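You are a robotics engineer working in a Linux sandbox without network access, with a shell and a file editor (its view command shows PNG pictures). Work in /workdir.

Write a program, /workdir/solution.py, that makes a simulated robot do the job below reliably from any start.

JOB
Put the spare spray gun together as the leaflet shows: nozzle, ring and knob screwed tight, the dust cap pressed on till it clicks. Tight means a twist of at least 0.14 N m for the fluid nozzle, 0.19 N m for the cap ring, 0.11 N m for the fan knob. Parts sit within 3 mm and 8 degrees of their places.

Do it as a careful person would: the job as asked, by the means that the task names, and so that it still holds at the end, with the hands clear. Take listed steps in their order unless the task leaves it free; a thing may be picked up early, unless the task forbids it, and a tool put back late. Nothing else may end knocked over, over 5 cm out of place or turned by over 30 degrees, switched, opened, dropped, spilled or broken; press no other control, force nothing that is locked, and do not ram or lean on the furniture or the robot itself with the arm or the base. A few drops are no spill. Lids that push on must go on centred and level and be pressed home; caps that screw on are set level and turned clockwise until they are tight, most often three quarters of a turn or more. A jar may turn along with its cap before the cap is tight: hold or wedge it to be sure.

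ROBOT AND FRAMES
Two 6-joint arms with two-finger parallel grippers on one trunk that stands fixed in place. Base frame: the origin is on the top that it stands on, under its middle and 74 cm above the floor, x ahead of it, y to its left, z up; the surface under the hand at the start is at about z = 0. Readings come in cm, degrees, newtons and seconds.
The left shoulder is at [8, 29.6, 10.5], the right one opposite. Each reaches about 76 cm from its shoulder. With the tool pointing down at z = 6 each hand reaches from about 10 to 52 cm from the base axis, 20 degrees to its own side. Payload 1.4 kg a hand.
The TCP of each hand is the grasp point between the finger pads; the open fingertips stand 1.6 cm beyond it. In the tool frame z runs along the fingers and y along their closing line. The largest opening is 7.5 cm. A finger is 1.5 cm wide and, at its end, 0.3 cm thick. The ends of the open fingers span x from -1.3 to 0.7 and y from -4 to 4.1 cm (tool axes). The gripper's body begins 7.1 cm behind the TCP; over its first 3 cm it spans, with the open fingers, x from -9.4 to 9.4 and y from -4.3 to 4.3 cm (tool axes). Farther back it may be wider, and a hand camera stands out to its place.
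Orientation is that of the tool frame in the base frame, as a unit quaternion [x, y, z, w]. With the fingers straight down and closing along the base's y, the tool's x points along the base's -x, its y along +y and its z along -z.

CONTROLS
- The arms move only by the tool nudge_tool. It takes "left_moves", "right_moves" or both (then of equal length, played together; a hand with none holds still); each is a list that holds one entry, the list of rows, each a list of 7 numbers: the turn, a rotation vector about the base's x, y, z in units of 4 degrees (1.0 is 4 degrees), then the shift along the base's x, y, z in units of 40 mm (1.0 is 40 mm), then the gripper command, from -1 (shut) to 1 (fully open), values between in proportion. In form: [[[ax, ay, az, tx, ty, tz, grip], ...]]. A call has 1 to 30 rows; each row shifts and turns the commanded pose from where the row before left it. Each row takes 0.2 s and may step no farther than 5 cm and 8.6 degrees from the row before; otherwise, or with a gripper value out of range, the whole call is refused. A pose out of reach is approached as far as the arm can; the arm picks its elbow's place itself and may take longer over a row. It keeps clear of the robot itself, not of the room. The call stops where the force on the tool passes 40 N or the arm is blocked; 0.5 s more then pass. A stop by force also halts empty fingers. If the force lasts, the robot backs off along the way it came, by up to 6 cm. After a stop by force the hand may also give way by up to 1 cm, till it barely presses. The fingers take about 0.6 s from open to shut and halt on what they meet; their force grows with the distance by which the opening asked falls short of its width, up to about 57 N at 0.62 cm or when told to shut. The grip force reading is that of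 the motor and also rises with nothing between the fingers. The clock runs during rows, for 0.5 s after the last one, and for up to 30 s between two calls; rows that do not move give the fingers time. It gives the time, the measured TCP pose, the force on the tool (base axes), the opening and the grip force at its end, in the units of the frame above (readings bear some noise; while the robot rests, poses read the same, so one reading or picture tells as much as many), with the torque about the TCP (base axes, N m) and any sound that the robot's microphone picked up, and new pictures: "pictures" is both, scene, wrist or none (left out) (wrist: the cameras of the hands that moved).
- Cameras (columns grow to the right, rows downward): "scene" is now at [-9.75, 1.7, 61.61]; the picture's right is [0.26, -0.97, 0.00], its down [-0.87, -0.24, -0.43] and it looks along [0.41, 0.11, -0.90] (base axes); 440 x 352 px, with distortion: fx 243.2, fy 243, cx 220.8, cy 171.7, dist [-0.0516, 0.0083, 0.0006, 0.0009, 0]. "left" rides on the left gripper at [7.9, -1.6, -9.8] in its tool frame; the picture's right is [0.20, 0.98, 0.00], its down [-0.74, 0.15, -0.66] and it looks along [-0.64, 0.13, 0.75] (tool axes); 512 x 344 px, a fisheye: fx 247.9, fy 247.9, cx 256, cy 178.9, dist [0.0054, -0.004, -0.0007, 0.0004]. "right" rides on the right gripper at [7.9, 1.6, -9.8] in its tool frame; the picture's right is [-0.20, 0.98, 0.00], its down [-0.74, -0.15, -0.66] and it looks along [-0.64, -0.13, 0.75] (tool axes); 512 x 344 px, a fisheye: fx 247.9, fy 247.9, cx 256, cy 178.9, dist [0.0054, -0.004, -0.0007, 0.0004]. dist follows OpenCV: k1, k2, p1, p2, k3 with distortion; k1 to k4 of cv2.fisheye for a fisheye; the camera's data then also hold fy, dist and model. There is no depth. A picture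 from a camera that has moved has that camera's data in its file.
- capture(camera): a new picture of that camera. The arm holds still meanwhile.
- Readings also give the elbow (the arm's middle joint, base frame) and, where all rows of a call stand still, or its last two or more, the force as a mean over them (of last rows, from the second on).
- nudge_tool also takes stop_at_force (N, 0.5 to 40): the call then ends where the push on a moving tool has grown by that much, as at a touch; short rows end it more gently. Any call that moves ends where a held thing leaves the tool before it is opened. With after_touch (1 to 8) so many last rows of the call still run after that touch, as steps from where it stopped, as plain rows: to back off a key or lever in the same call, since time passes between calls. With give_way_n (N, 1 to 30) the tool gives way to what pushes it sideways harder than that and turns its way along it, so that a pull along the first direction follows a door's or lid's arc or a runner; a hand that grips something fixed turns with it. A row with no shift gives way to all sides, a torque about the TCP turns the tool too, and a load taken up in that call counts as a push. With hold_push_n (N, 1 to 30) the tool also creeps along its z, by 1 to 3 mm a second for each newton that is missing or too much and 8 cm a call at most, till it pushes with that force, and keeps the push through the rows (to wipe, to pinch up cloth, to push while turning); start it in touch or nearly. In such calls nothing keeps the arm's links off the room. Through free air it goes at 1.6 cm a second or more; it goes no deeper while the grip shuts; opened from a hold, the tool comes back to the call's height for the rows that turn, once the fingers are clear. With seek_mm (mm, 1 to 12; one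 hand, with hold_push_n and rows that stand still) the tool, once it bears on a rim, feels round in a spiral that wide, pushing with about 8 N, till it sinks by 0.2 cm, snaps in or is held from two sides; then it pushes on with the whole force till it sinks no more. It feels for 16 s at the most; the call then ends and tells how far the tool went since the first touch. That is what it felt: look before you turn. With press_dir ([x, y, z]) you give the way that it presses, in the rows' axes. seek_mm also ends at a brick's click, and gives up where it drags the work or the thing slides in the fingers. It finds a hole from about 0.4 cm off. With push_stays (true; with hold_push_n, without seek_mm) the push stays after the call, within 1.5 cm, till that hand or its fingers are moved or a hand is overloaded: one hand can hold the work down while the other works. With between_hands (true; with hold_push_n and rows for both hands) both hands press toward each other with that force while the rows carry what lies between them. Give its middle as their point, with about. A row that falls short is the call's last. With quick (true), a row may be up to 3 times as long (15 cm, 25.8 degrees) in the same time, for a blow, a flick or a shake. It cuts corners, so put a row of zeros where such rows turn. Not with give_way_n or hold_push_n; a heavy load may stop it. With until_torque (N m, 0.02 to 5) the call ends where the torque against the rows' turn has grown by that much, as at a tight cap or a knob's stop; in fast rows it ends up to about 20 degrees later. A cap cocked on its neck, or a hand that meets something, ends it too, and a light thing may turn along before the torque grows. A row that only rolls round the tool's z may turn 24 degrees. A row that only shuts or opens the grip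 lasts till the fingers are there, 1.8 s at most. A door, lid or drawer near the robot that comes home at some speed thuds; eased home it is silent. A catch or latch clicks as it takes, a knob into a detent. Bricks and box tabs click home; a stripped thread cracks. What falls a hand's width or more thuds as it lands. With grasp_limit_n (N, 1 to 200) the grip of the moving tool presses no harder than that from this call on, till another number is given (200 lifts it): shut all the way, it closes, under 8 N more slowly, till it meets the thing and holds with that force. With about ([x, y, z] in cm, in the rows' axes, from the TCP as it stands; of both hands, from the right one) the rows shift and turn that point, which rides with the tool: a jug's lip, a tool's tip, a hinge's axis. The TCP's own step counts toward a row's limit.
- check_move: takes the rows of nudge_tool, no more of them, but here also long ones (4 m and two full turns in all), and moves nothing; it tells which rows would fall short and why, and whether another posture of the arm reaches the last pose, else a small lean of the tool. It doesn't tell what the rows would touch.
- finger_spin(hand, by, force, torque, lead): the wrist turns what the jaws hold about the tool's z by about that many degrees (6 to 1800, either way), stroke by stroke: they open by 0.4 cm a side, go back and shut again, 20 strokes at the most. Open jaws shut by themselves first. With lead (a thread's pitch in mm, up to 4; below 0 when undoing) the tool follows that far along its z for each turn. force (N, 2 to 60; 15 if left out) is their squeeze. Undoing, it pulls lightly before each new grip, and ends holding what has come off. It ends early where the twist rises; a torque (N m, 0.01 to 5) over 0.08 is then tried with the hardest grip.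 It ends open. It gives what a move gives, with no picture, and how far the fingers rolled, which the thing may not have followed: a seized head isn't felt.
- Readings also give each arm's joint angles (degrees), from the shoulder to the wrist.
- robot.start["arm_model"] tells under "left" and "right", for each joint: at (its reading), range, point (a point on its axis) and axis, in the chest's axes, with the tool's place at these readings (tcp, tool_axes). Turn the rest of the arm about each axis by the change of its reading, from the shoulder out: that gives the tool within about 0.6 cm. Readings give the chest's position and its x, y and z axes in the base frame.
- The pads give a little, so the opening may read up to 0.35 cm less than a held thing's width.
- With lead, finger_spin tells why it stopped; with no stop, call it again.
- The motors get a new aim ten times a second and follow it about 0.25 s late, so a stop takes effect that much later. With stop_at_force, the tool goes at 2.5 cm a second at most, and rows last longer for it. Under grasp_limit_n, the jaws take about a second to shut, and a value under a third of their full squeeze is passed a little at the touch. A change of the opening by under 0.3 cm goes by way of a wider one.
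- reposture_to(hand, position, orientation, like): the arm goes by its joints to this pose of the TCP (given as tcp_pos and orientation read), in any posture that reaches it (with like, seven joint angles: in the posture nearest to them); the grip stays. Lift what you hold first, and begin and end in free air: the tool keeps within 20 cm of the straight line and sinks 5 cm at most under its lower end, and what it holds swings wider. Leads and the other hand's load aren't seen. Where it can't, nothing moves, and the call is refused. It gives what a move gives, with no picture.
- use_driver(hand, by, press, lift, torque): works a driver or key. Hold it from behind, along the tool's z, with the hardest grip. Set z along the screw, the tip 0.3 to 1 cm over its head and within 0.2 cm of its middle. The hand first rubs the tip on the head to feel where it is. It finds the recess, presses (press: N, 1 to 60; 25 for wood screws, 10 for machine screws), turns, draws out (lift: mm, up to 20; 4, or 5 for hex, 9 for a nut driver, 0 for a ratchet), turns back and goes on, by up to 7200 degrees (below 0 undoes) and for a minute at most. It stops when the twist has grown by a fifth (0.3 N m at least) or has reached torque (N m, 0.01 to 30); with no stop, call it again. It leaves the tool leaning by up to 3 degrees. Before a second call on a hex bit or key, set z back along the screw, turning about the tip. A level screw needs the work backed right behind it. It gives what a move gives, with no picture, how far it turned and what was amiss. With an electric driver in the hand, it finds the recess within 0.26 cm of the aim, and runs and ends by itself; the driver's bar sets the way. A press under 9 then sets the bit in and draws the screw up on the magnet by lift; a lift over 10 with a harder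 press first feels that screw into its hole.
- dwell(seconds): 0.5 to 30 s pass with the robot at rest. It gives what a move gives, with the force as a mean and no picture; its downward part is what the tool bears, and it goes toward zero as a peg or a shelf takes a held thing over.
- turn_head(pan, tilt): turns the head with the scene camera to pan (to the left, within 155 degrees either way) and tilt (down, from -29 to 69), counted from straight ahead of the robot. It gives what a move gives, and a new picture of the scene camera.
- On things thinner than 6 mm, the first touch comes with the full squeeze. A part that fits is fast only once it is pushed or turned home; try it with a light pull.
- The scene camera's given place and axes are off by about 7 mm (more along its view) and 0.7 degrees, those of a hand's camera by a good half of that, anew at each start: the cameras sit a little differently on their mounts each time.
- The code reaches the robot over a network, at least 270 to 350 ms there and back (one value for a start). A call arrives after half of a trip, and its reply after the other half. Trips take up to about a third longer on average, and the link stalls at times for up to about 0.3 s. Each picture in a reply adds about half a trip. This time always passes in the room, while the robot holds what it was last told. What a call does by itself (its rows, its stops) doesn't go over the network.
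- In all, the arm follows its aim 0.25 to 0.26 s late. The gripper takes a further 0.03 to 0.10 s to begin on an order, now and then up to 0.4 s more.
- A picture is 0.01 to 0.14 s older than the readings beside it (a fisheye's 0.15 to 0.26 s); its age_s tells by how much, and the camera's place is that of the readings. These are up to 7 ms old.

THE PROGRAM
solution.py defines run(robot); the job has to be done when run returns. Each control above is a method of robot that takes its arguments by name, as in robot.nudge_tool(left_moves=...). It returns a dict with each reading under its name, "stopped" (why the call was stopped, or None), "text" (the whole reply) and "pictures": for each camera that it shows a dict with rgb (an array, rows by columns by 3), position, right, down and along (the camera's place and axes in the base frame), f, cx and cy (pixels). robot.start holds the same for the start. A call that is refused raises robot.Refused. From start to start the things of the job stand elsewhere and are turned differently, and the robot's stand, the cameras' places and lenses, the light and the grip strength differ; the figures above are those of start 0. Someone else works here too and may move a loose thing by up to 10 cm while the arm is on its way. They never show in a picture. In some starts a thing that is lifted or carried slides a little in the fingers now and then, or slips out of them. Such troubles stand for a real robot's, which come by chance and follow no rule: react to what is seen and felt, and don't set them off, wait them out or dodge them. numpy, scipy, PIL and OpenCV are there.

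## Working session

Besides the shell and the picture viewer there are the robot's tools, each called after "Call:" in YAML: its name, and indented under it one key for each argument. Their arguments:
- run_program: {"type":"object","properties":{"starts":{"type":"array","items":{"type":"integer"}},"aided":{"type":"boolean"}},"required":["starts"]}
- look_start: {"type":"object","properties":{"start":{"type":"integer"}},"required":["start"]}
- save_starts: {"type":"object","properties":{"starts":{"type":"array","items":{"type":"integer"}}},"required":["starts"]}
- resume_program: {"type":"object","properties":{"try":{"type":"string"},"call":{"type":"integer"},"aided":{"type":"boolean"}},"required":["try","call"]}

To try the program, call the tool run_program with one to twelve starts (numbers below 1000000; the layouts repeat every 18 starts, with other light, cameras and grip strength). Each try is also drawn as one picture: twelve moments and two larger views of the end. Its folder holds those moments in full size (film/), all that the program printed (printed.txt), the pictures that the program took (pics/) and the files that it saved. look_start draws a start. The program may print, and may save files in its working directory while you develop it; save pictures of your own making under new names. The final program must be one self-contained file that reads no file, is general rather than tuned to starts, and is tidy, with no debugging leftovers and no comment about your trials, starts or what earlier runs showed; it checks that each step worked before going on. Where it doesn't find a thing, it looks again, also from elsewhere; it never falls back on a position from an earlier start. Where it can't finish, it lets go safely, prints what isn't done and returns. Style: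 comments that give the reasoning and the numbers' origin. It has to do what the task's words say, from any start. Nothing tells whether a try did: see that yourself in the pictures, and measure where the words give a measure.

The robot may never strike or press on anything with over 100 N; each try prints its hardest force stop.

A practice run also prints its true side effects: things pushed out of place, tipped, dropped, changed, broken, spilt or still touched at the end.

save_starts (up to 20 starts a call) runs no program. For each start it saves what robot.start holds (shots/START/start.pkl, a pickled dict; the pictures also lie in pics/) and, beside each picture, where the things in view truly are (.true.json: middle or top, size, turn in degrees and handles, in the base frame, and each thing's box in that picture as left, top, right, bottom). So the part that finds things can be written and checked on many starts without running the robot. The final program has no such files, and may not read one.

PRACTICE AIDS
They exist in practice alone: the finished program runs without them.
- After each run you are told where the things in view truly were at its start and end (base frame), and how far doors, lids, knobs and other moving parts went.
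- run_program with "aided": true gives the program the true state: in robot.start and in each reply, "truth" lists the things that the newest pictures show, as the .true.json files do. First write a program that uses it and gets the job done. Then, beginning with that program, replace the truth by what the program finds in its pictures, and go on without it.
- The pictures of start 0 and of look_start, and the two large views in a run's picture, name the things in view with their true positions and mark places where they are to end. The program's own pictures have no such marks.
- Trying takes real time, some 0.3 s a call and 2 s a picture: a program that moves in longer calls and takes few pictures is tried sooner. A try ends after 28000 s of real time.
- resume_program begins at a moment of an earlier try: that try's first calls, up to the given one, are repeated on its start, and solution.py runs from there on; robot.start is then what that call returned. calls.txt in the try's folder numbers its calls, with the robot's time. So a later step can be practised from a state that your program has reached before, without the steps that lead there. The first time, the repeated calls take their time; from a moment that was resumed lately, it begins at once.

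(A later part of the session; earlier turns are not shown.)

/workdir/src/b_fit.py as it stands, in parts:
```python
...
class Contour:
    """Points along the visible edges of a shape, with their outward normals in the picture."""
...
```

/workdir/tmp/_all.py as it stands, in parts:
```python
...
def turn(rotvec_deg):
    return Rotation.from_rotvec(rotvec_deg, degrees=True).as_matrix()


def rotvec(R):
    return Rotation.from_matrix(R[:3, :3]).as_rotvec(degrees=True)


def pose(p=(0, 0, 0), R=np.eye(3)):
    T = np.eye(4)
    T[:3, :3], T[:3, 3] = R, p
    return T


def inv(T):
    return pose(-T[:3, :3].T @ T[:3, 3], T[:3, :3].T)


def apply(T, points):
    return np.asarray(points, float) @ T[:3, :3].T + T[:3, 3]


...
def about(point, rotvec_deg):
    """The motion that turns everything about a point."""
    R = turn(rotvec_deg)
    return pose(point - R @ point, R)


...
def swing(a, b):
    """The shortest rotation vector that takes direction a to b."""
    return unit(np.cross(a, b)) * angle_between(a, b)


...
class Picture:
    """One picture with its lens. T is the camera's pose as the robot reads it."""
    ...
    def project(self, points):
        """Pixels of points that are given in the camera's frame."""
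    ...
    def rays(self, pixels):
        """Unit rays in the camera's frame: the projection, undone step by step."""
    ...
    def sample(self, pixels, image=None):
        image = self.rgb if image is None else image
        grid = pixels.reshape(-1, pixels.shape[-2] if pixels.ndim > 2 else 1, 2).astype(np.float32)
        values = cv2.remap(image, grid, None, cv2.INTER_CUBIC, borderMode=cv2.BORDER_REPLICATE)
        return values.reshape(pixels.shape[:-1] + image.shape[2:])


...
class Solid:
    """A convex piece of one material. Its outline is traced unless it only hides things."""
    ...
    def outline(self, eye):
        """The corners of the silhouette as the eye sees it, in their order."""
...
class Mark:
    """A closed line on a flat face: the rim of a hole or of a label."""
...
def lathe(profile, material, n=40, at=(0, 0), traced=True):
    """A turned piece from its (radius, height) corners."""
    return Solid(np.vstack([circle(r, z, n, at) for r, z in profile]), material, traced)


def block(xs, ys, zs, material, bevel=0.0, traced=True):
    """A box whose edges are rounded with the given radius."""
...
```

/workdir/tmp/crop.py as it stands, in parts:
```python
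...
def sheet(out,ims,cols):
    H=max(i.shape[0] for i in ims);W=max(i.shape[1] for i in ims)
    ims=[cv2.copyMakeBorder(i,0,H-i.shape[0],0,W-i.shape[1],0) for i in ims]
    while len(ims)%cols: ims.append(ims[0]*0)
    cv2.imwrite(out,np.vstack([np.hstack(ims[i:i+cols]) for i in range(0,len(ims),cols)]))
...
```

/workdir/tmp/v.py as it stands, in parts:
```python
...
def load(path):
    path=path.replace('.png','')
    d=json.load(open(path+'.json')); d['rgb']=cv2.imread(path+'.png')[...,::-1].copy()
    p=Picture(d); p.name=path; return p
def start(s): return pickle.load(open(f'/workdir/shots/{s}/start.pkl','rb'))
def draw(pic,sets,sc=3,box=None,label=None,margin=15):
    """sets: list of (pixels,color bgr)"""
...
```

View /workdir/tmp/a.png

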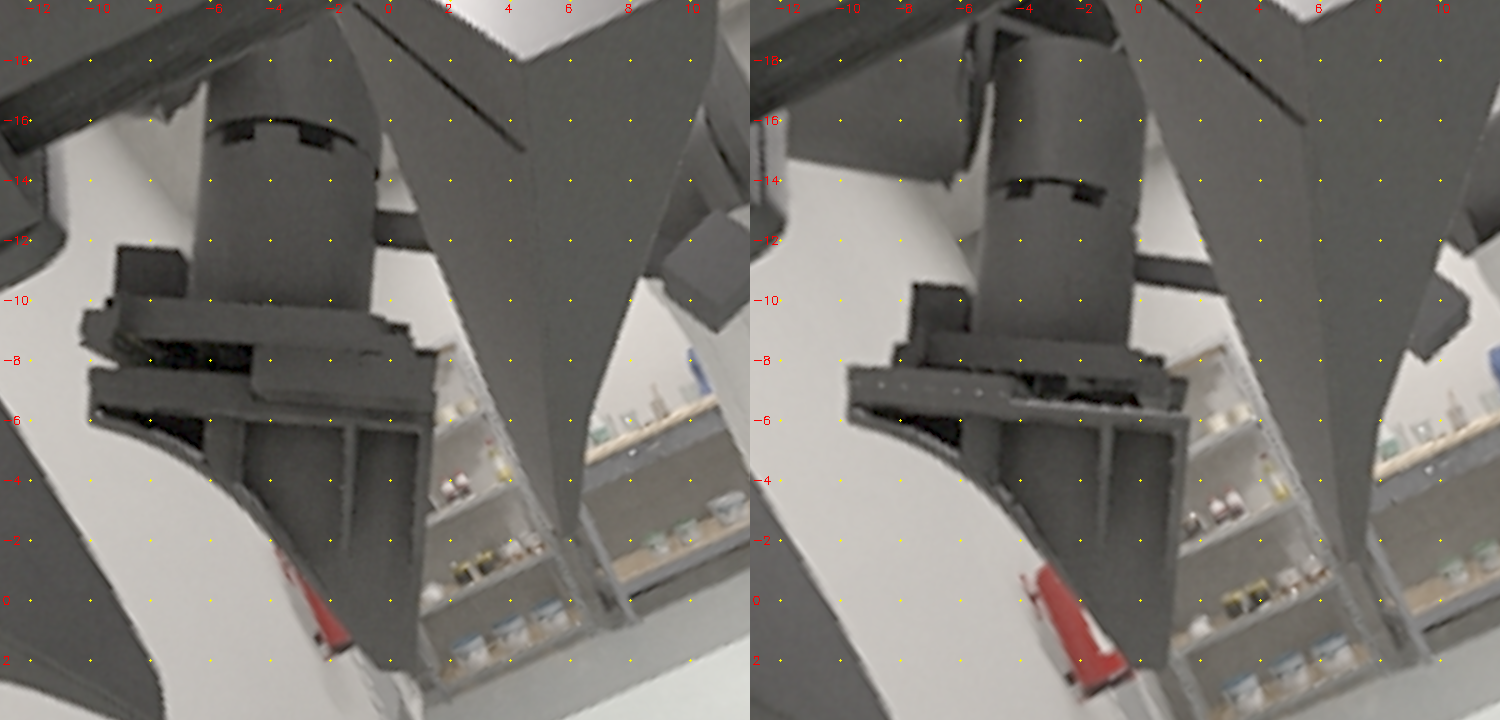

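View /workdir/tmp/b.png

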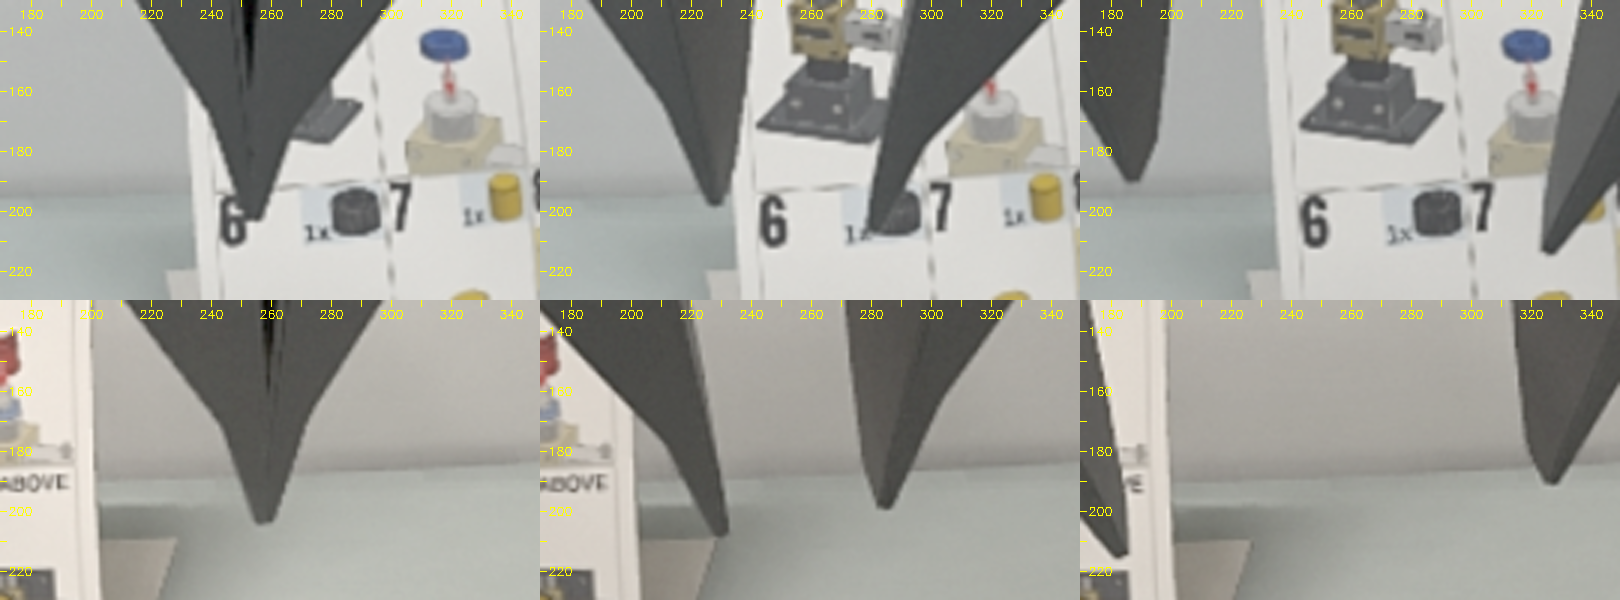

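```bash
cd /workdir; cat >> src/b_fit.py <<'E'


def edges_along(picture, contour, reach):
    """The four strongest colour steps within reach of each point: offsets (px) and strengths (0 to 1)."""
    steps = np.arange(-reach - 1.5, reach + 1.51, 0.5)
    n = contour.normals[:, None]
    line = contour.pixels[:, None] + steps[:, None] * n
    colours = sum(picture.sample(line + side * n[..., ::-1] * (1, -1)) for side in (-0.9, 0, 0.9)) / 3
    # Steps are judged against the local brightness, so that shade does not hide an edge.
    slope = np.linalg.norm(colours[:, 3:] + colours[:, 2:-1] - colours[:, 1:-2] - colours[:, :-3], axis=-1) / 2
    a, b, c = slope[:, :-2], slope[:, 1:-1], slope[:, 2:]
    offset = (steps[2:-3] + 0.25) + 0.25 * (a - c) / np.minimum(a - 2 * b + c, -1e-6)
    level = b / (9 + 0.04 * colours[:, 2:-3].mean(-1))
    strength = np.where((b > a) & (b >= c), level ** 2 / (1 + level ** 2), 0)
    strength *= np.minimum(1, 1.8 * b / (b.max(1, keepdims=True) + 1e-6)) ** 0.5
    best = np.argsort(-strength, axis=1)[:, :4]
    return np.take_along_axis(offset, best, 1), np.take_along_axis(strength, best, 1)


def match_edges(offsets, strengths, expected, width):
    """For each point the likeliest edge near its expected offset, and how much to trust it."""
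    likely = strengths * np.exp(-0.5 * ((offsets - expected[:, None]) / width) ** 2)
    pick = likely.argmax(1)[:, None]
    top = np.take_along_axis(likely, pick, 1)[:, 0]
    trust = top * top / (likely.sum(1) + 0.08) / (top + 0.25)
    return np.take_along_axis(offsets, pick, 1)[:, 0], trust


def pixel_jacobian(picture, contour, T, pivot):
    """Pixels along each normal for a shift (cm) and a turn (degrees) about the pivot, in the shape's axes."""
    seen = apply(T, contour.points)
    by_shift = np.stack([((picture.project(seen + 0.01 * T[:3, i]) - contour.pixels) * contour.normals).sum(1)
                         for i in range(3)], -1) / 0.01
    return np.hstack([by_shift, np.radians(np.cross(contour.points - pivot, by_shift))])


def moved(T, step, pivot):
    return T @ pose(step[:3]) @ about(pivot, step[3:])


def difference(T0, T, pivot):
    D = inv(T0) @ T
    return np.r_[apply(D, pivot) - pivot, rotvec(D)]


class Fit:
    """The pose of a shape in a picture that best lays its edges on the picture's.

    spread: how far the pose may be from the prior (three shifts in cm, three turns in degrees).
    support: the share of the outline that lies on an edge; cov: the uncertainty that remains."""

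    def __init__(self, picture, pieces, prior, spread, others=(), pivot=(0, 0, 0), start=None, reach=6):
        pivot = np.asarray(pivot, float)
        spread = np.asarray(spread, float)
        stiffness = np.linalg.inv(spread) if spread.ndim == 2 else np.diag(1 / spread ** 2)
        self.T = prior if start is None else start
        self.support, self.count, self.cov = 0.0, 0, np.linalg.inv(stiffness)
        for reach, widths in ((reach, np.geomspace(reach / 2, 1.2, 6)), (3, (1.2, 1, 0.8)), (2, (0.8, 0.7, 0.7))):
            self.contour = Contour(picture, pieces, self.T, others)
            if len(self.contour.points) < 12:
                self.support = 0.0
                return
            offsets, strengths = edges_along(picture, self.contour, reach)
            J = pixel_jacobian(picture, self.contour, self.T, pivot)
            off, step = difference(prior, self.T, pivot), np.zeros(6)
            for width in np.repeat(widths, 2):
                found, trust = match_edges(offsets, strengths, J @ step, width)
                # Neighbouring points err alike, so each counts as if it were good to 1 px only.
                H = (J.T * trust) @ J + stiffness
                step = np.linalg.solve(H, J.T @ (trust * found) - stiffness @ off)
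            self.T = moved(self.T, step, pivot)
        self.errors, self.trust = found - J @ step, trust
        self.support, self.count, self.cov = float(np.mean(np.minimum(trust / 0.5, 1))), len(trust), np.linalg.inv(H)


def slide_to_edges(picture, pieces, T, others=(), reach=24, likeness=None):
    """The pose turned about the camera to where the outline meets most edges: a start for Fit.

    likeness maps a material to a picture of how well each pixel suits it."""
    contour = Contour(picture, pieces, T, others, spacing=3.5)
    if len(contour.points) < 12:
        return T
    soft = cv2.GaussianBlur(picture.rgb, (0, 0), 1.0)
    scale = 9 + 0.04 * soft.mean(-1, keepdims=True)
    gx, gy = (cv2.Sobel(soft, cv2.CV_32F, *d, ksize=3) / 4 / scale for d in ((1, 0), (0, 1)))
    pad = reach + 4
    side = 2 * reach + 1
    gx, gy = (np.pad(g, ((pad, pad), (pad, pad), (0, 0))) for g in (gx, gy))
    likeness = {name: np.pad(image, pad) for name, image in (likeness or {}).items()}
    score = np.zeros((side, side))

    def window(image, pixel):
        u, v = np.rint(pixel).astype(int) + 4
        return image[v:v + side, u:u + side]

    for pixel, n, material in zip(contour.pixels, contour.normals, contour.materials):
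        level = ((window(gx, pixel) * n[0] + window(gy, pixel) * n[1]) ** 2).sum(-1)
        score += level / (1 + level)
        if material in likeness:
            score += window(likeness[material], pixel - 2.5 * n) - window(likeness[material], pixel + 2.5 * n)
    shifts = np.moveaxis(np.mgrid[-reach:reach + 1, -reach:reach + 1], 0, -1)[..., ::-1]
    score *= 1 - 0.1 * (shifts ** 2).sum(-1) / reach ** 2
    shift = shifts[np.unravel_index(score.argmax(), score.shape)]
    middle = contour.pixels.mean(0)
    return pose(R=turn(swing(picture.rays(middle), picture.rays(middle + shift)))) @ T
E
cat > tmp/dims.py <<'E'
# generic calibration of model dimensions over many pictures, poses marginalised
from v import *
def calibrate(build,P,obs,free,iters=5,reach=4,prior=0.3,width=0.9,verbose=True):
    """build(P,o)->(pieces,others(T)); obs: dict(pic,T,prior,spread,pivot)"""
    P=dict(P)
    for it in range(iters):
        H=np.eye(len(free))/prior**2; g=np.zeros(len(free)); sup=[]; rms=[]
        for o in obs:
            pic=o['pic']; pieces,oth=build(P,o); pv=np.array(o.get('pivot',(0,0,0)),float)
            f=Fit(pic,pieces,o['prior'],o['spread'],oth,pv,start=o['T'],reach=reach); o['T']=f.T; o['fit']=f
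            if f.support<0.1: continue
            c=Contour(pic,pieces,f.T,oth); off,st=edges_along(pic,c,reach)
            found,tr=match_edges(off,st,np.zeros(len(off)),width if it>1 else 2*width)
            J=pixel_jacobian(pic,c,f.T,pv)
            eye=inv(f.T)[:3,3]; idx={id(p):i for i,p in enumerate(pieces)}; own=np.array([idx[id(p)] for p in c.owners])
            def dist(pcs,only):
                out=np.zeros(len(own))
                for i in only:
                    m=own==i
                    if not m.any(): continue
                    p=pcs[i]; q=p.outline(eye) if isinstance(p,Solid) else p.points
                    # signed offset along the normal to the outline, on the tangent plane
                    px=c.pixels[m]; n=c.normals[m]
                    q=np.vstack([q,q[:1]]); q=np.vstack([np.linspace(q[k],q[k+1],12,endpoint=False) if np.linalg.norm(q[k]-q[k+1])>.4 else q[k:k+1] for k in range(len(q)-1)]+[q[:1]])
                    a=pic.project(apply(f.T,q)); A=a[:-1]; B=a[1:]-A
                    t=np.clip(((px[:,None]-A)*B).sum(-1)/((B*B).sum(-1)+1e-12),0,1); D=A+t[...,None]*B-px[:,None]
                    k=(D*D).sum(-1).argmin(1); out[m]=(D[np.arange(len(k)),k]*n).sum(-1)
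                return out
            K=[]
            for k in free:
                p2=build({**P,k:P[k]+0.02},o)[0]
                ch=[i for i,(a,b) in enumerate(zip(pieces,p2)) if a.points.shape!=b.points.shape or np.abs(a.points-b.points).max()>1e-9]
                K.append((dist(p2,ch)-dist(pieces,ch))/0.02)
            K=np.array(K).T
            S=np.diag(1/np.array(o['spread'],float)**2); d=difference(o['prior'],f.T,pv)
            Hpp=(J.T*tr)@J+S; Hpk=(J.T*tr)@K; gp=J.T@(tr*found)-S@d
            H+=(K.T*tr)@K-Hpk.T@np.linalg.solve(Hpp,Hpk); g+=K.T@(tr*found)-Hpk.T@np.linalg.solve(Hpp,gp)
            sup.append(f.support); rms.append(np.sqrt((tr*found**2).sum()/tr.sum()))
        d=np.linalg.solve(H,g)
        for k,x in zip(free,d): P[k]+=float(np.clip(x,-.25,.25))
        if verbose: print(it,'n',len(sup),'support',np.mean(sup).round(3),'rms',np.mean(rms).round(3),'step',np.abs(d).max().round(3),flush=True)
    sd=np.sqrt(np.diag(np.linalg.inv(H)))
    print(', '.join(f'{k}={P[k]:.3f}({s:.3f})' for k,s in zip(free,sd)))
    return P
def overlay(pic,f,sc=3,box=None,label=None):
    c=f.contour; good=f.trust>0.3
    return draw(pic,[(c.pixels[good],(0,255,0)),(c.pixels[~good],(0,0,255))],sc,box,label)
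E
cat > tmp/t6.py <<'E'
from dims import *
MOUNT={'left':pose([7.88,-1.6,-9.77],Rotation.from_matrix(np.array([[0.203,0.9792,0],[-0.7385,0.1533,-0.6566],[-0.643,0.1333,0.7542]]).T).as_matrix()),
'right':pose([7.88,1.6,-9.77],Rotation.from_matrix(np.array([[-0.203,0.9792,0],[-0.7385,-0.1533,-0.6566],[-0.643,-0.1333,0.7542]]).T).as_matrix())}
P=dict(xf=0.7,zt=1.6,xb0=-0.5,t0=0.15,z1=-0.3,xb1=-2.0,t1=0.5,z2=-4.3,xb2=-5.2,t2=2.0,i0=0.0,i1=0.0,i2=0.05,tb1=0.4,tb2=1.0,xf2=0.7)
def build(P,o):
    g=o['gap']/2; out=[]
    for s in (1,-1):
        def sec(z,xb,t,i,tb,xf): return [(xf,s*(g+i),z),(xf,s*(g+t),z),(xb,s*(g+i),z),(xb,s*(g+tb),z)]
        a=sec(P['zt'],P['xb0'],P['t0'],P['i0'],P['t0'],P['xf']); b=sec(P['z1'],P['xb1'],P['t1'],P['i1'],P['tb1'],P['xf']); c=sec(P['z2'],P['xb2'],P['t2'],P['i2'],P['tb2'],P['xf2'])
        out+=[Solid(a+b,'finger'),Solid(b+c,'finger')]
    out.append(block((-9.4,1),(-7,7),(-10,P['z2']+.5),'finger',traced=False))
    return out,()
obs=[]
def add(pic,h,gap):
    T=inv(MOUNT[h]); o=dict(pic=pic,gap=gap,prior=T,spread=[.3,.3,.3,.35,.35,.35],pivot=MOUNT[h][:3,3],h=h)
    o['T']=slide_to_edges(pic,build(P,o)[0],T,reach=20,likeness={'finger':np.clip((90-pic.rgb.mean(-1))/30,0,1)}); obs.append(o)
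for s in range(18):
    d=start(s)
    for h in ('left','right'): add(Picture(d['pictures'][h]),h,d[h+'_finger_gap'])
D='/workdir/runs/006_start7/pics/'
for n,g in ((11,4.875),(16,2.625),(21,0)):
    add(load(D+'%03d_left'%n),'left',g); add(load(D+'%03d_right'%(n+1)),'right',g)
P=calibrate(build,P,obs,[k for k in P if k not in('xf','zt','z2')],iters=7,reach=7)
for o in obs: print(o['h'],o['gap'],difference(o['prior'],o['T'],o['pivot']),round(o['fit'].support,2))
print(np.mean([difference(o['prior'],o['T'],o['pivot']) for o in obs[:36]],0),np.std([difference(o['prior'],o['T'],o['pivot']) for o in obs[:36]],0))
sheet('a.png',[overlay(o['pic'],o['fit'],2) for o in (obs[2],obs[9],obs[25],obs[-5],obs[-4],obs[-1])],3)
E
cd tmp; time python3 t6.py | (head -9; echo; tail -23)
```

```text
0 n 42 support 0.889 rms 0.723 step 0.165
1 n 42 support 0.94 rms 0.58 step 0.736
2 n 42 support 0.946 rms 0.501 step 0.77
3 n 42 support 0.949 rms 0.5 step 0.725
4 n 42 support 0.946 rms 0.499 step 0.662
5 n 42 support 0.946 rms 0.501 step 0.621
6 n 42 support 0.947 rms 0.5 step 0.55
xb0=-0.382(0.024), t0=0.323(0.011), z1=-0.240(0.019), xb1=-1.730(0.023), t1=0.517(0.011), xb2=-6.535(0.248), t2=1.958(0.028), i0=0.001(0.009), i1=-0.065(0.010), i2=0.747(0.075), tb1=0.627(0.091), tb2=1.000(0.300), xf2=0.766(0.027)
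left 7.51 [ 0.05 -0.02  0.16  0.11  0.05 -0.07] 0.97

real	0m14.109s
user	0m14.002s
sys	0m0.224s
```

View /workdir/tmp/a.png

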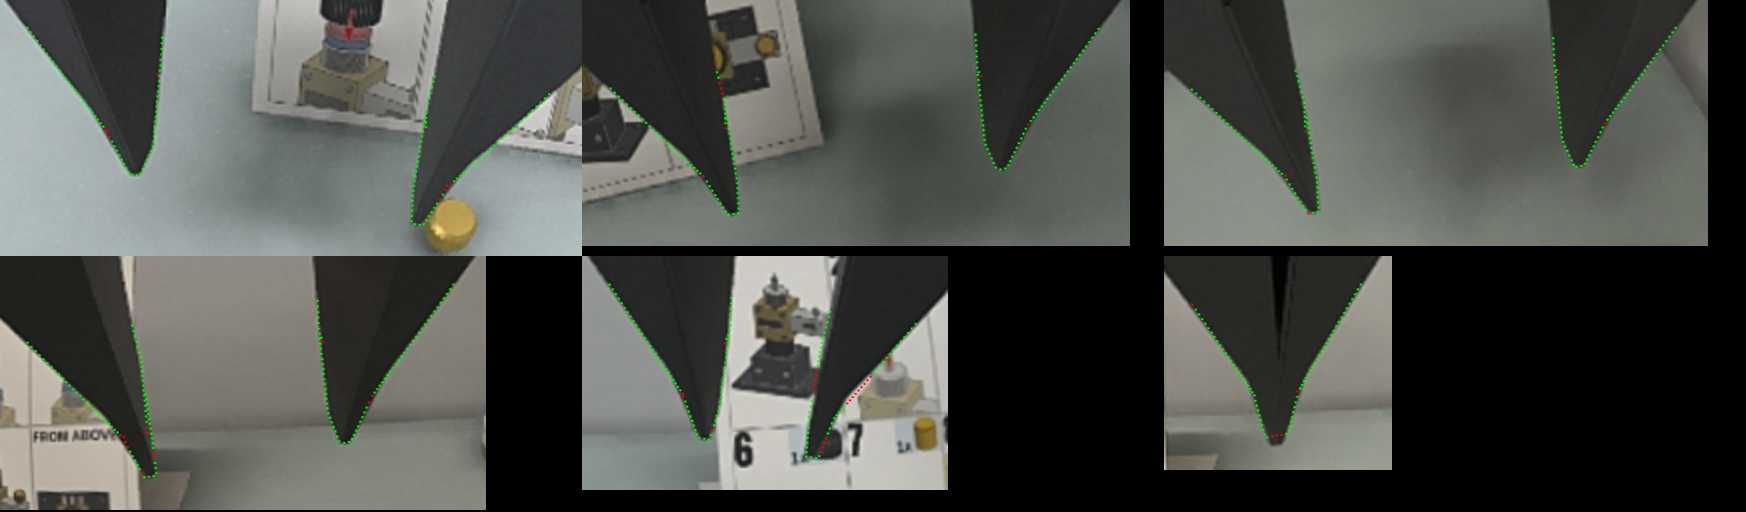

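```bash
cd /workdir/tmp; python3 - <<'E'
s=open('t6.py').read()
s=s[:s.index("P=calibrate")]
s=s.replace("xb0=-0.5,t0=0.15,z1=-0.3,xb1=-2.0,t1=0.5,z2=-4.3,xb2=-5.2,t2=2.0,i0=0.0,i1=0.0,i2=0.05,tb1=0.4,tb2=1.0","xb0=-0.45,t0=0.16,z1=-0.3,xb1=-1.8,t1=0.5,z2=-4.3,xb2=-5.2,t2=2.0,i0=0.0,i1=0.0,i2=0.15,tb1=0.4,tb2=1.0")
s+='''
free=[k for k in P if k not in('xf','zt','z2','xb2','tb2','tb1')]
obs=obs[:36]+[dict(o) for o in obs[36:] for _ in range(4)]
for it in range(7):
    for o in obs[36:]:
        ref=obs[14 if o['h']=='left' else 15]; o['prior']=ref['T']; o['T']=ref['T']; o['spread']=[.01]*6
    P=calibrate(build,P,obs,free,iters=1,reach=6,width=1.0 if it<3 else .5)
for o in obs[:36:3]+obs[36::4]: print(o['h'],o['gap'],difference(inv(MOUNT[o['h']]),o['T'],o['pivot']),round(o['fit'].support,2))
print(np.mean([difference(o['prior'],o['T'],o['pivot']) for o in obs[:36]],0),np.std([difference(o['prior'],o['T'],o['pivot']) for o in obs[:36]],0))
sheet('a.png',[overlay(o['pic'],o['fit'],3) for o in (obs[2],obs[-17],obs[-13],obs[-1])],2)
'''
open('t6b.py','w').write(s)
E
python3 t6b.py > o.txt; tail -22 o.txt
```

```text
xb0=-0.438(0.022), t0=0.293(0.005), z1=-0.122(0.015), xb1=-1.725(0.018), t1=0.458(0.005), t2=1.725(0.011), i0=0.030(0.003), i1=-0.031(0.003), i2=0.326(0.036), xf2=0.917(0.013)
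0 n 60 support 0.861 rms 0.646 step 0.012
xb0=-0.428(0.022), t0=0.296(0.005), z1=-0.111(0.015), xb1=-1.713(0.018), t1=0.458(0.005), t2=1.724(0.010), i0=0.029(0.003), i1=-0.032(0.003), i2=0.323(0.034), xf2=0.922(0.013)
left 7.51 [ 0.07 -0.03  0.25 -0.09  0.04  0.06] 0.94
right 7.5 [ 0.23  0.25 -0.29  0.07 -0.18 -0.09] 0.93
left 7.51 [-0.43  0.41 -0.22 -0.19 -0.08  0.06] 0.93
right 7.5 [-0.46 -0.03  0.14  0.02 -0.08 -0.03] 0.91
left 7.5 [-0.4  -0.44  0.22 -0.04 -0.21  0.26] 0.86
right 7.5 [ 0.5   0.09 -0.35 -0.01  0.13  0.12] 0.91
left 7.5 [-0.21  0.77  0.12 -0.05 -0.05 -0.15] 0.94
right 7.49 [-0.69 -0.29 -0.07  0.26 -0.21 -0.11] 0.94
left 7.5 [ 0.4  -0.44 -0.73 -0.44 -0.21  0.28] 0.95
right 7.5 [ 0.23  0.2  -0.1   0.02 -0.06 -0.08] 0.93
left 7.5 [-0.31  0.24 -0.01 -0.05 -0.2  -0.04] 0.95
right 7.51 [ 0.19 -0.26 -0.22  0.53 -0.02 -0.14] 0.92
left 4.875 [ 0.25 -0.09  0.03 -0.1   0.12  0.09] 0.9
right 4.875 [ 0.5   0.08 -0.34 -0.03  0.14  0.1 ] 0.87
left 2.625 [ 0.24 -0.1   0.03 -0.1   0.12  0.09] 0.86
right 2.625 [ 0.5   0.09 -0.34 -0.03  0.14  0.1 ] 0.9
left 0 [ 0.24 -0.1   0.03 -0.1   0.12  0.09] 0.64
right 0 [ 0.49  0.08 -0.35 -0.03  0.14  0.1 ] 0.52
[-0.11 -0.05  0.04 -0.02 -0.06  0.05] [0.33 0.26 0.31 0.23 0.11 0.13]
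```

View /workdir/tmp/a.png

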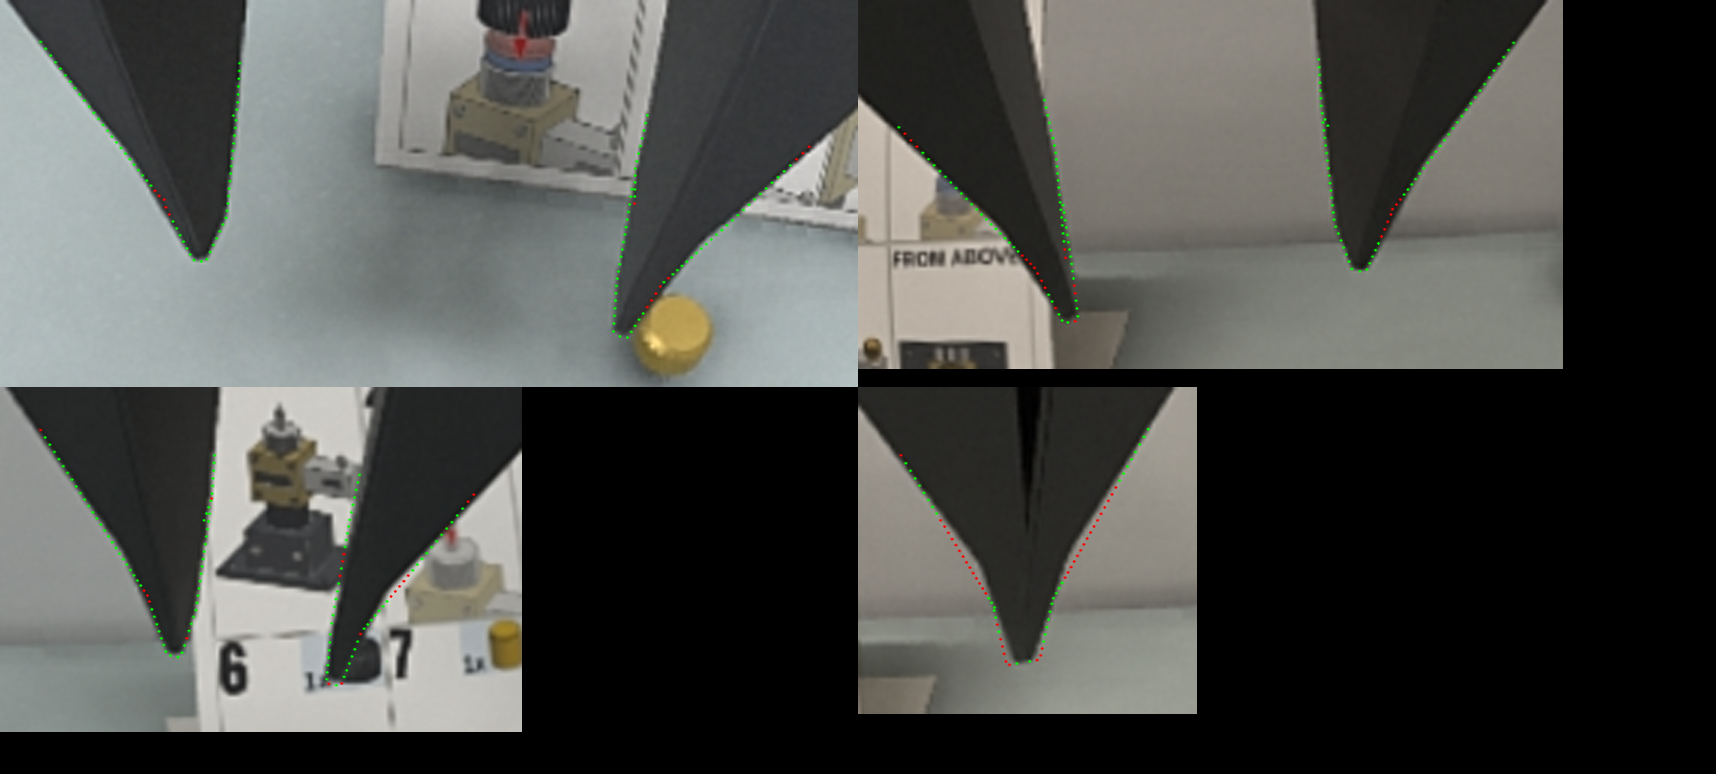

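```bash
cd /workdir/tmp; python3 - <<'E'
s=open('t6b.py').read()
s=s.replace("z1=-0.3,xb1=-1.8,t1=0.5","z1=-1.0,xb1=-2.5,t1=0.52").replace("t2=2.0","t2=1.8").replace("tb1=0.4,tb2=1.0","tb1=0.3,tb2=0.6")
s=s.replace("b=sec(P['z1'],P['xb1'],P['t1'],P['i1'],P['tb1'],P['xf'])","b=sec(P['z1'],P['xb0']+(P['xb2']-P['xb0'])*(P['z1']-P['zt'])/(P['z2']-P['zt']),P['t1'],P['i1'],P['tb1'],P['xf'])")
s=s.replace("not in('xf','zt','z2','xb2','tb2','tb1')","not in('xf','zt','z2','xb1','tb2','tb1','xf2')").replace("width=1.0 if it<3 else .5","width=.5")
open('t6b.py','w').write(s)
E
python3 t6b.py > o.txt; tail -21 o.txt | sed -n '1,2p;15,21p'
```

```text
0 n 60 support 0.939 rms 0.42 step 0.028
xb0=-0.620(0.020), t0=0.153(0.004), z1=-1.170(0.014), t1=0.616(0.005), xb2=-4.963(0.067), t2=1.840(0.005), i0=0.044(0.003), i1=-0.010(0.004), i2=0.150(0.300)
left 4.875 [ 0.39 -0.11  0.1  -0.09  0.03  0.01] 0.95
right 4.875 [ 0.65  0.08 -0.29  0.02  0.19  0.03] 0.9
left 2.625 [ 0.38 -0.12  0.1  -0.09  0.03  0.01] 0.94
right 2.625 [ 0.65  0.09 -0.29  0.01  0.19  0.03] 0.95
left 0 [ 0.35 -0.11  0.08 -0.09  0.02  0.01] 0.89
right 0 [ 0.61  0.09 -0.31  0.02  0.19  0.03] 0.93
[ 0.01 -0.04  0.13 -0.02 -0.08  0.05] [0.35 0.25 0.33 0.28 0.13 0.14]
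```

View /workdir/tmp/a.png

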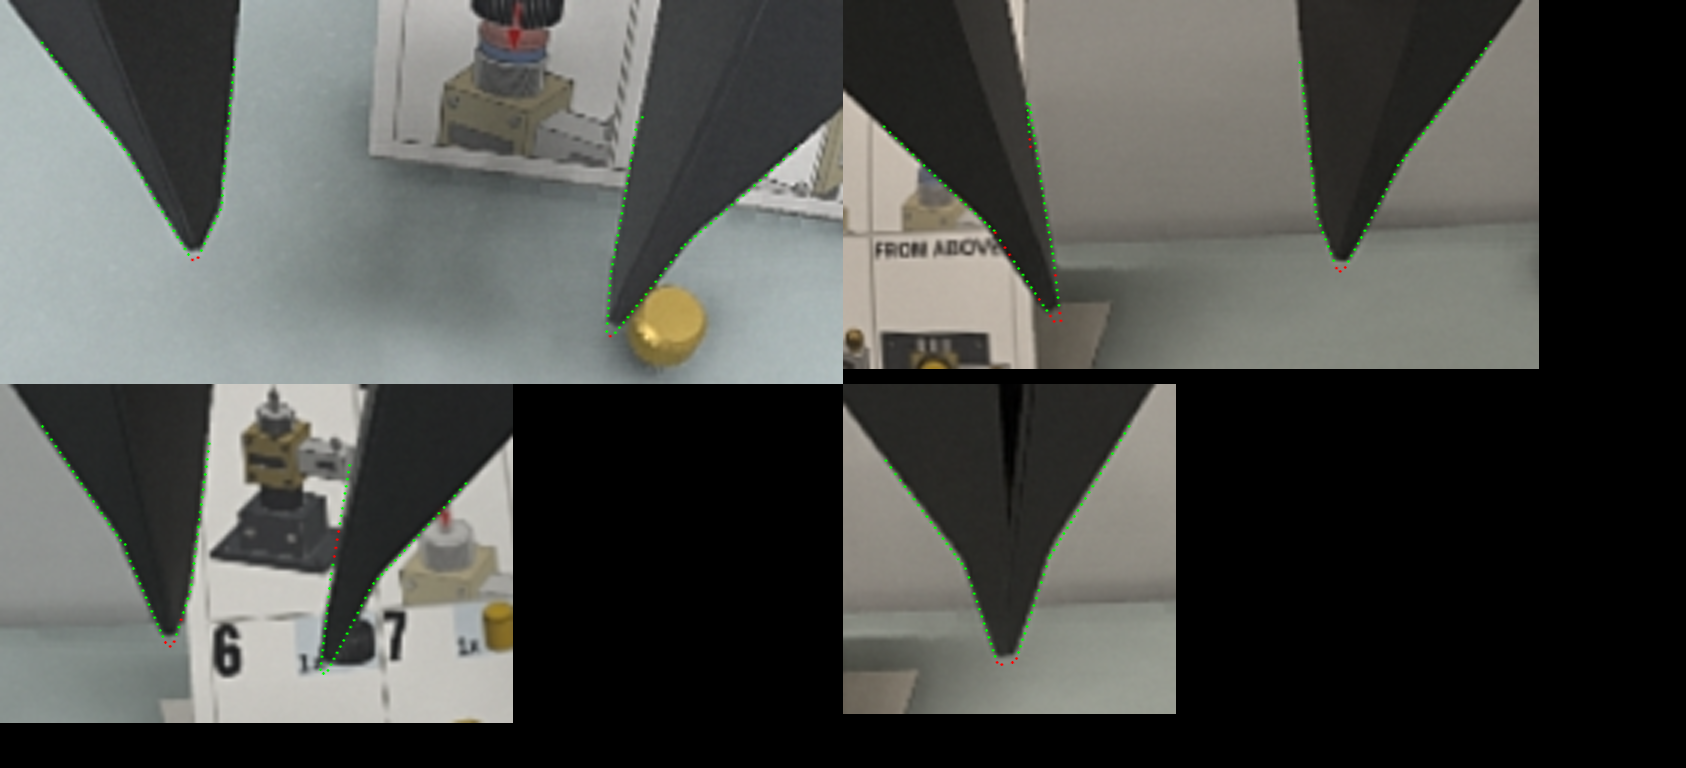

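```bash
cd /workdir; cat > src/c_shapes.py <<'E'


# ---------------------------------------------------------------- the hand

def fingers(gap):
    """The two blades in the tool's frame; sizes are from their outlines in the hand cameras."""
    pieces = []
    for side in (1, -1):
        def section(z, front, back, inner, outer, back_outer):
            return [(x, side * (gap / 2 + y), z)
                    for x, y in ((front, inner), (front, outer), (back, inner), (back, back_outer))]
        tip = section(1.6, 0.4, -0.62, 0.03, 0.16, 0.16) + section(1.3, 0.7, -0.84, 0.03, 0.2, 0.17)
        bend = section(-1.17, 0.7, -2.66, 0.0, 0.62, 0.3)
        root = section(-4.3, 0.7, -4.96, 0.15, 1.84, 0.6)
        pieces += [Solid(tip + bend, "finger"), Solid(bend + root, "finger")]
    return pieces + [block((-9.4, 1), (-7, 7), (-10, -3.8), "finger", traced=False)]
E
cat >> tmp/dims.py <<'E'
MOUNT={'left':pose([7.88,-1.6,-9.77],Rotation.from_matrix(np.array([[0.203,0.9792,0],[-0.7385,0.1533,-0.6566],[-0.643,0.1333,0.7542]]).T).as_matrix()),
'right':pose([7.88,1.6,-9.77],Rotation.from_matrix(np.array([[-0.203,0.9792,0],[-0.7385,-0.1533,-0.6566],[-0.643,-0.1333,0.7542]]).T).as_matrix())}
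def toolfit(pic,h,gap=7.5):
    T=inv(MOUNT[h]); F=fingers(gap)
    S=slide_to_edges(pic,F,T,reach=20,likeness={'finger':np.clip((90-pic.rgb.mean(-1))/30,0,1)})
    return Fit(pic,F,T,[.35,.35,.35,.35,.35,.35],pivot=MOUNT[h][:3,3],start=S,reach=8)
def brassy(pic):
    r,g,b=np.moveaxis(cv2.GaussianBlur(pic.rgb,(0,0),1),-1,0)
    return np.clip((((r+g)/2-b)/((r+g)/2+10)-0.2)/0.15,0,1)*(g>0.65*r)
GP=dict(px=4.35,py=5.95,pt=.8,qx=3.05,qy=3.3,qt=4.7,qv=.25,nr=2.1,bx=2.6,by=2.55,bb=8.0,bt=13.2,bv=.2,hr=1.85,ht=15.2,pr=.43,post=17.2,tip=18.3,er=.1,ax=1.3,ay=8.0,ab=9.3,at=12.05,av=.15,sy=6.64,sr=.3,st=13.24,ly=1.8,l0=10,l1=11.1,lx=.02,f0=4.75,f1=6.6,fz0=10.1,fz1=11.2,pcx=0,pcy=0)
def gunmodel(P,o=None):
    g=type('g',(),P)
    S=[block((g.pcx-g.px,g.pcx+g.px),(g.pcy-g.py,g.pcy+g.py),(0,g.pt),'iron',.08),block((-g.qx,g.qx),(-g.qy,g.qy),(0,g.qt),'iron',g.qv),
       lathe([(g.nr,g.qt),(g.nr,g.bb)],'black'),block((-g.bx,g.bx),(-g.by,g.by),(g.bb,g.bt),'brass',g.bv),
       lathe([(g.hr,g.bt),(g.hr,g.ht)],'steel'),lathe([(g.pr,g.ht),(g.pr,g.post)],'steel',16),lathe([(g.er,g.post),(g.er,g.tip)],'steel',8,traced=False),
       block((-g.ax,g.ax),(-g.ay,-g.by+.3),(g.ab,g.at),'steel',g.av),lathe([(g.sr,g.at),(g.sr,g.st)],'steel',12,at=(0,-g.sy)),
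       block((g.bx,g.bx+1.6),(-1.9,1.9),(9,12.5),'pipes',traced=False)]
    x=-g.bx-g.lx; S.append(Mark([(x,-g.ly,g.l0),(x,g.ly,g.l0),(x,g.ly,g.l1),(x,-g.ly,g.l1)],-X,'label'))
    x=-g.ax-g.lx; S.append(Mark([(x,-g.f0,g.fz0),(x,-g.f1,g.fz0),(x,-g.f1,g.fz1),(x,-g.f0,g.fz1)],-X,'label'))
    return S,(o or {}).get('others',())
E
cat > tmp/t7.py <<'E'
from dims import *
D='/workdir/runs/004_start7/pics/'
G=pose([25.43,3.99,0]); obs=[]
for h in ('left','right'):
    tf=toolfit(load(D+'000_'+h),h); print(h,tf.support,difference(inv(MOUNT[h]),tf.T,MOUNT[h][:3,3]))
    for f in sorted(glob.glob(D+f'*_{h}.png'))[1:]:
        pic=load(f); T=inv(pic.T)@G; oth=[(fingers(7.5),tf.T)]; pcs=gunmodel(GP)[0]
        S=slide_to_edges(pic,pcs,T,oth,reach=30,likeness={'brass':brassy(pic)})
        ft=Fit(pic,pcs,T,[1.5,1.5,1.5,4,4,4],oth,(0,0,13),S,reach=9)
        ft=Fit(pic,pcs,T,[1.5,1.5,1.5,4,4,4],oth,(0,0,13),ft.T,reach=5)
        print(f[-13:],ft.count,round(ft.support,2),difference(T,ft.T,vec(0,0,13)))
        if ft.count>150 and ft.support>.45: obs.append(dict(pic=pic,prior=T,T=ft.T,spread=[1.5,1.5,1.5,4,4,4],pivot=(0,0,13),others=oth))
P=calibrate(gunmodel,GP,obs,[k for k in GP if k not in('ht','tip','er','lx')],iters=6)
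sheet('a.png',[overlay(o['pic'],o['fit'],2) for o in obs],5)
pickle.dump((P,obs),open('g1.pkl','wb'))
E
cd tmp; time python3 t7.py
```

```text
left 0.965228547882215 [ 0.38 -0.11  0.06 -0.09  0.01 -0.01]
/004_left.png 217 0.94 [-0.5   1.44 -1.25  1.26  4.15 -0.17]
/006_left.png 115 0.83 [-0.3   1.5  -0.71  1.25  4.25  1.65]
/009_left.png 0 0.0 [-0.  0.  0.  0.  0.  0.]
/011_left.png 60 0.95 [-0.13  1.22 -1.    1.08  2.58 -0.5 ]
/014_left.png 161 0.93 [ 0.67  1.26 -1.51  1.57  2.7  -0.36]
/016_left.png 210 0.92 [ 0.16  0.8  -1.97  1.42  4.01 -1.56]
/019_left.png 373 0.88 [ 0.2   1.2  -1.7   0.82  4.01 -0.63]
/021_left.png 229 0.82 [ 0.28  1.47 -1.23  0.12  3.12  0.23]
/024_left.png 320 0.9 [-0.25  1.34 -1.63  0.91  3.92 -0.74]
/026_left.png 97 0.96 [-0.68  1.24 -0.89  0.98  5.67  0.17]
/029_left.png 252 0.84 [-0.27  1.07 -0.81 -3.67  4.84 -0.88]
right 0.993765575852175 [ 0.64  0.1  -0.32  0.02  0.17  0.12]
034_right.png 248 0.92 [ 0.34 -1.7  -0.47 -2.39 -0.44  0.66]
037_right.png 27 0.97 [ 0.8  -1.68 -0.46 -2.81  0.1   0.04]
039_right.png 233 0.92 [ 0.6  -1.28 -1.17 -2.65 -0.51 -0.1 ]
042_right.png 380 0.93 [ 0.36 -1.02 -1.2  -2.19 -0.64  1.45]
044_right.png 280 0.83 [ 0.45 -0.95 -1.18 -1.19 -0.33  1.05]
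047_right.png 322 0.93 [ 0.49 -0.84 -0.15 -2.42 -1.73  0.1 ]
049_right.png 103 0.95 [ 0.35 -1.6  -0.22 -2.36 -0.6   1.68]
0 n 12 support 0.895 rms 0.682 step 0.169
1 n 12 support 0.945 rms 0.45 step 0.077
2 n 12 support 0.945 rms 0.325 step 0.021
3 n 12 support 0.946 rms 0.322 step 0.006
4 n 12 support 0.946 rms 0.322 step 0.006
5 n 12 support 0.946 rms 0.322 step 0.003
px=4.511(0.024), py=6.025(0.030), pt=0.661(0.045), qx=3.221(0.023), qy=3.451(0.029), qt=4.758(0.026), qv=0.486(0.059), nr=2.116(0.012), bx=2.629(0.012), by=2.639(0.017), bb=7.774(0.023), bt=13.217(0.016), bv=0.362(0.034), hr=1.893(0.009), pr=0.451(0.008), post=17.225(0.026), ax=1.426(0.016), ay=8.068(0.033), ab=9.171(0.028), at=12.005(0.022), av=0.270(0.053), sy=6.758(0.032), sr=0.282(0.015), st=13.193(0.031), ly=2.014(0.021), l0=9.911(0.024), l1=11.100(0.021), f0=4.916(0.034), f1=6.751(0.040), fz0=10.096(0.028), fz1=11.101(0.026), pcx=-0.018(0.021), pcy=0.010(0.020)
real	0m19.024s
user	0m19.024s
sys	0m0.164s
```

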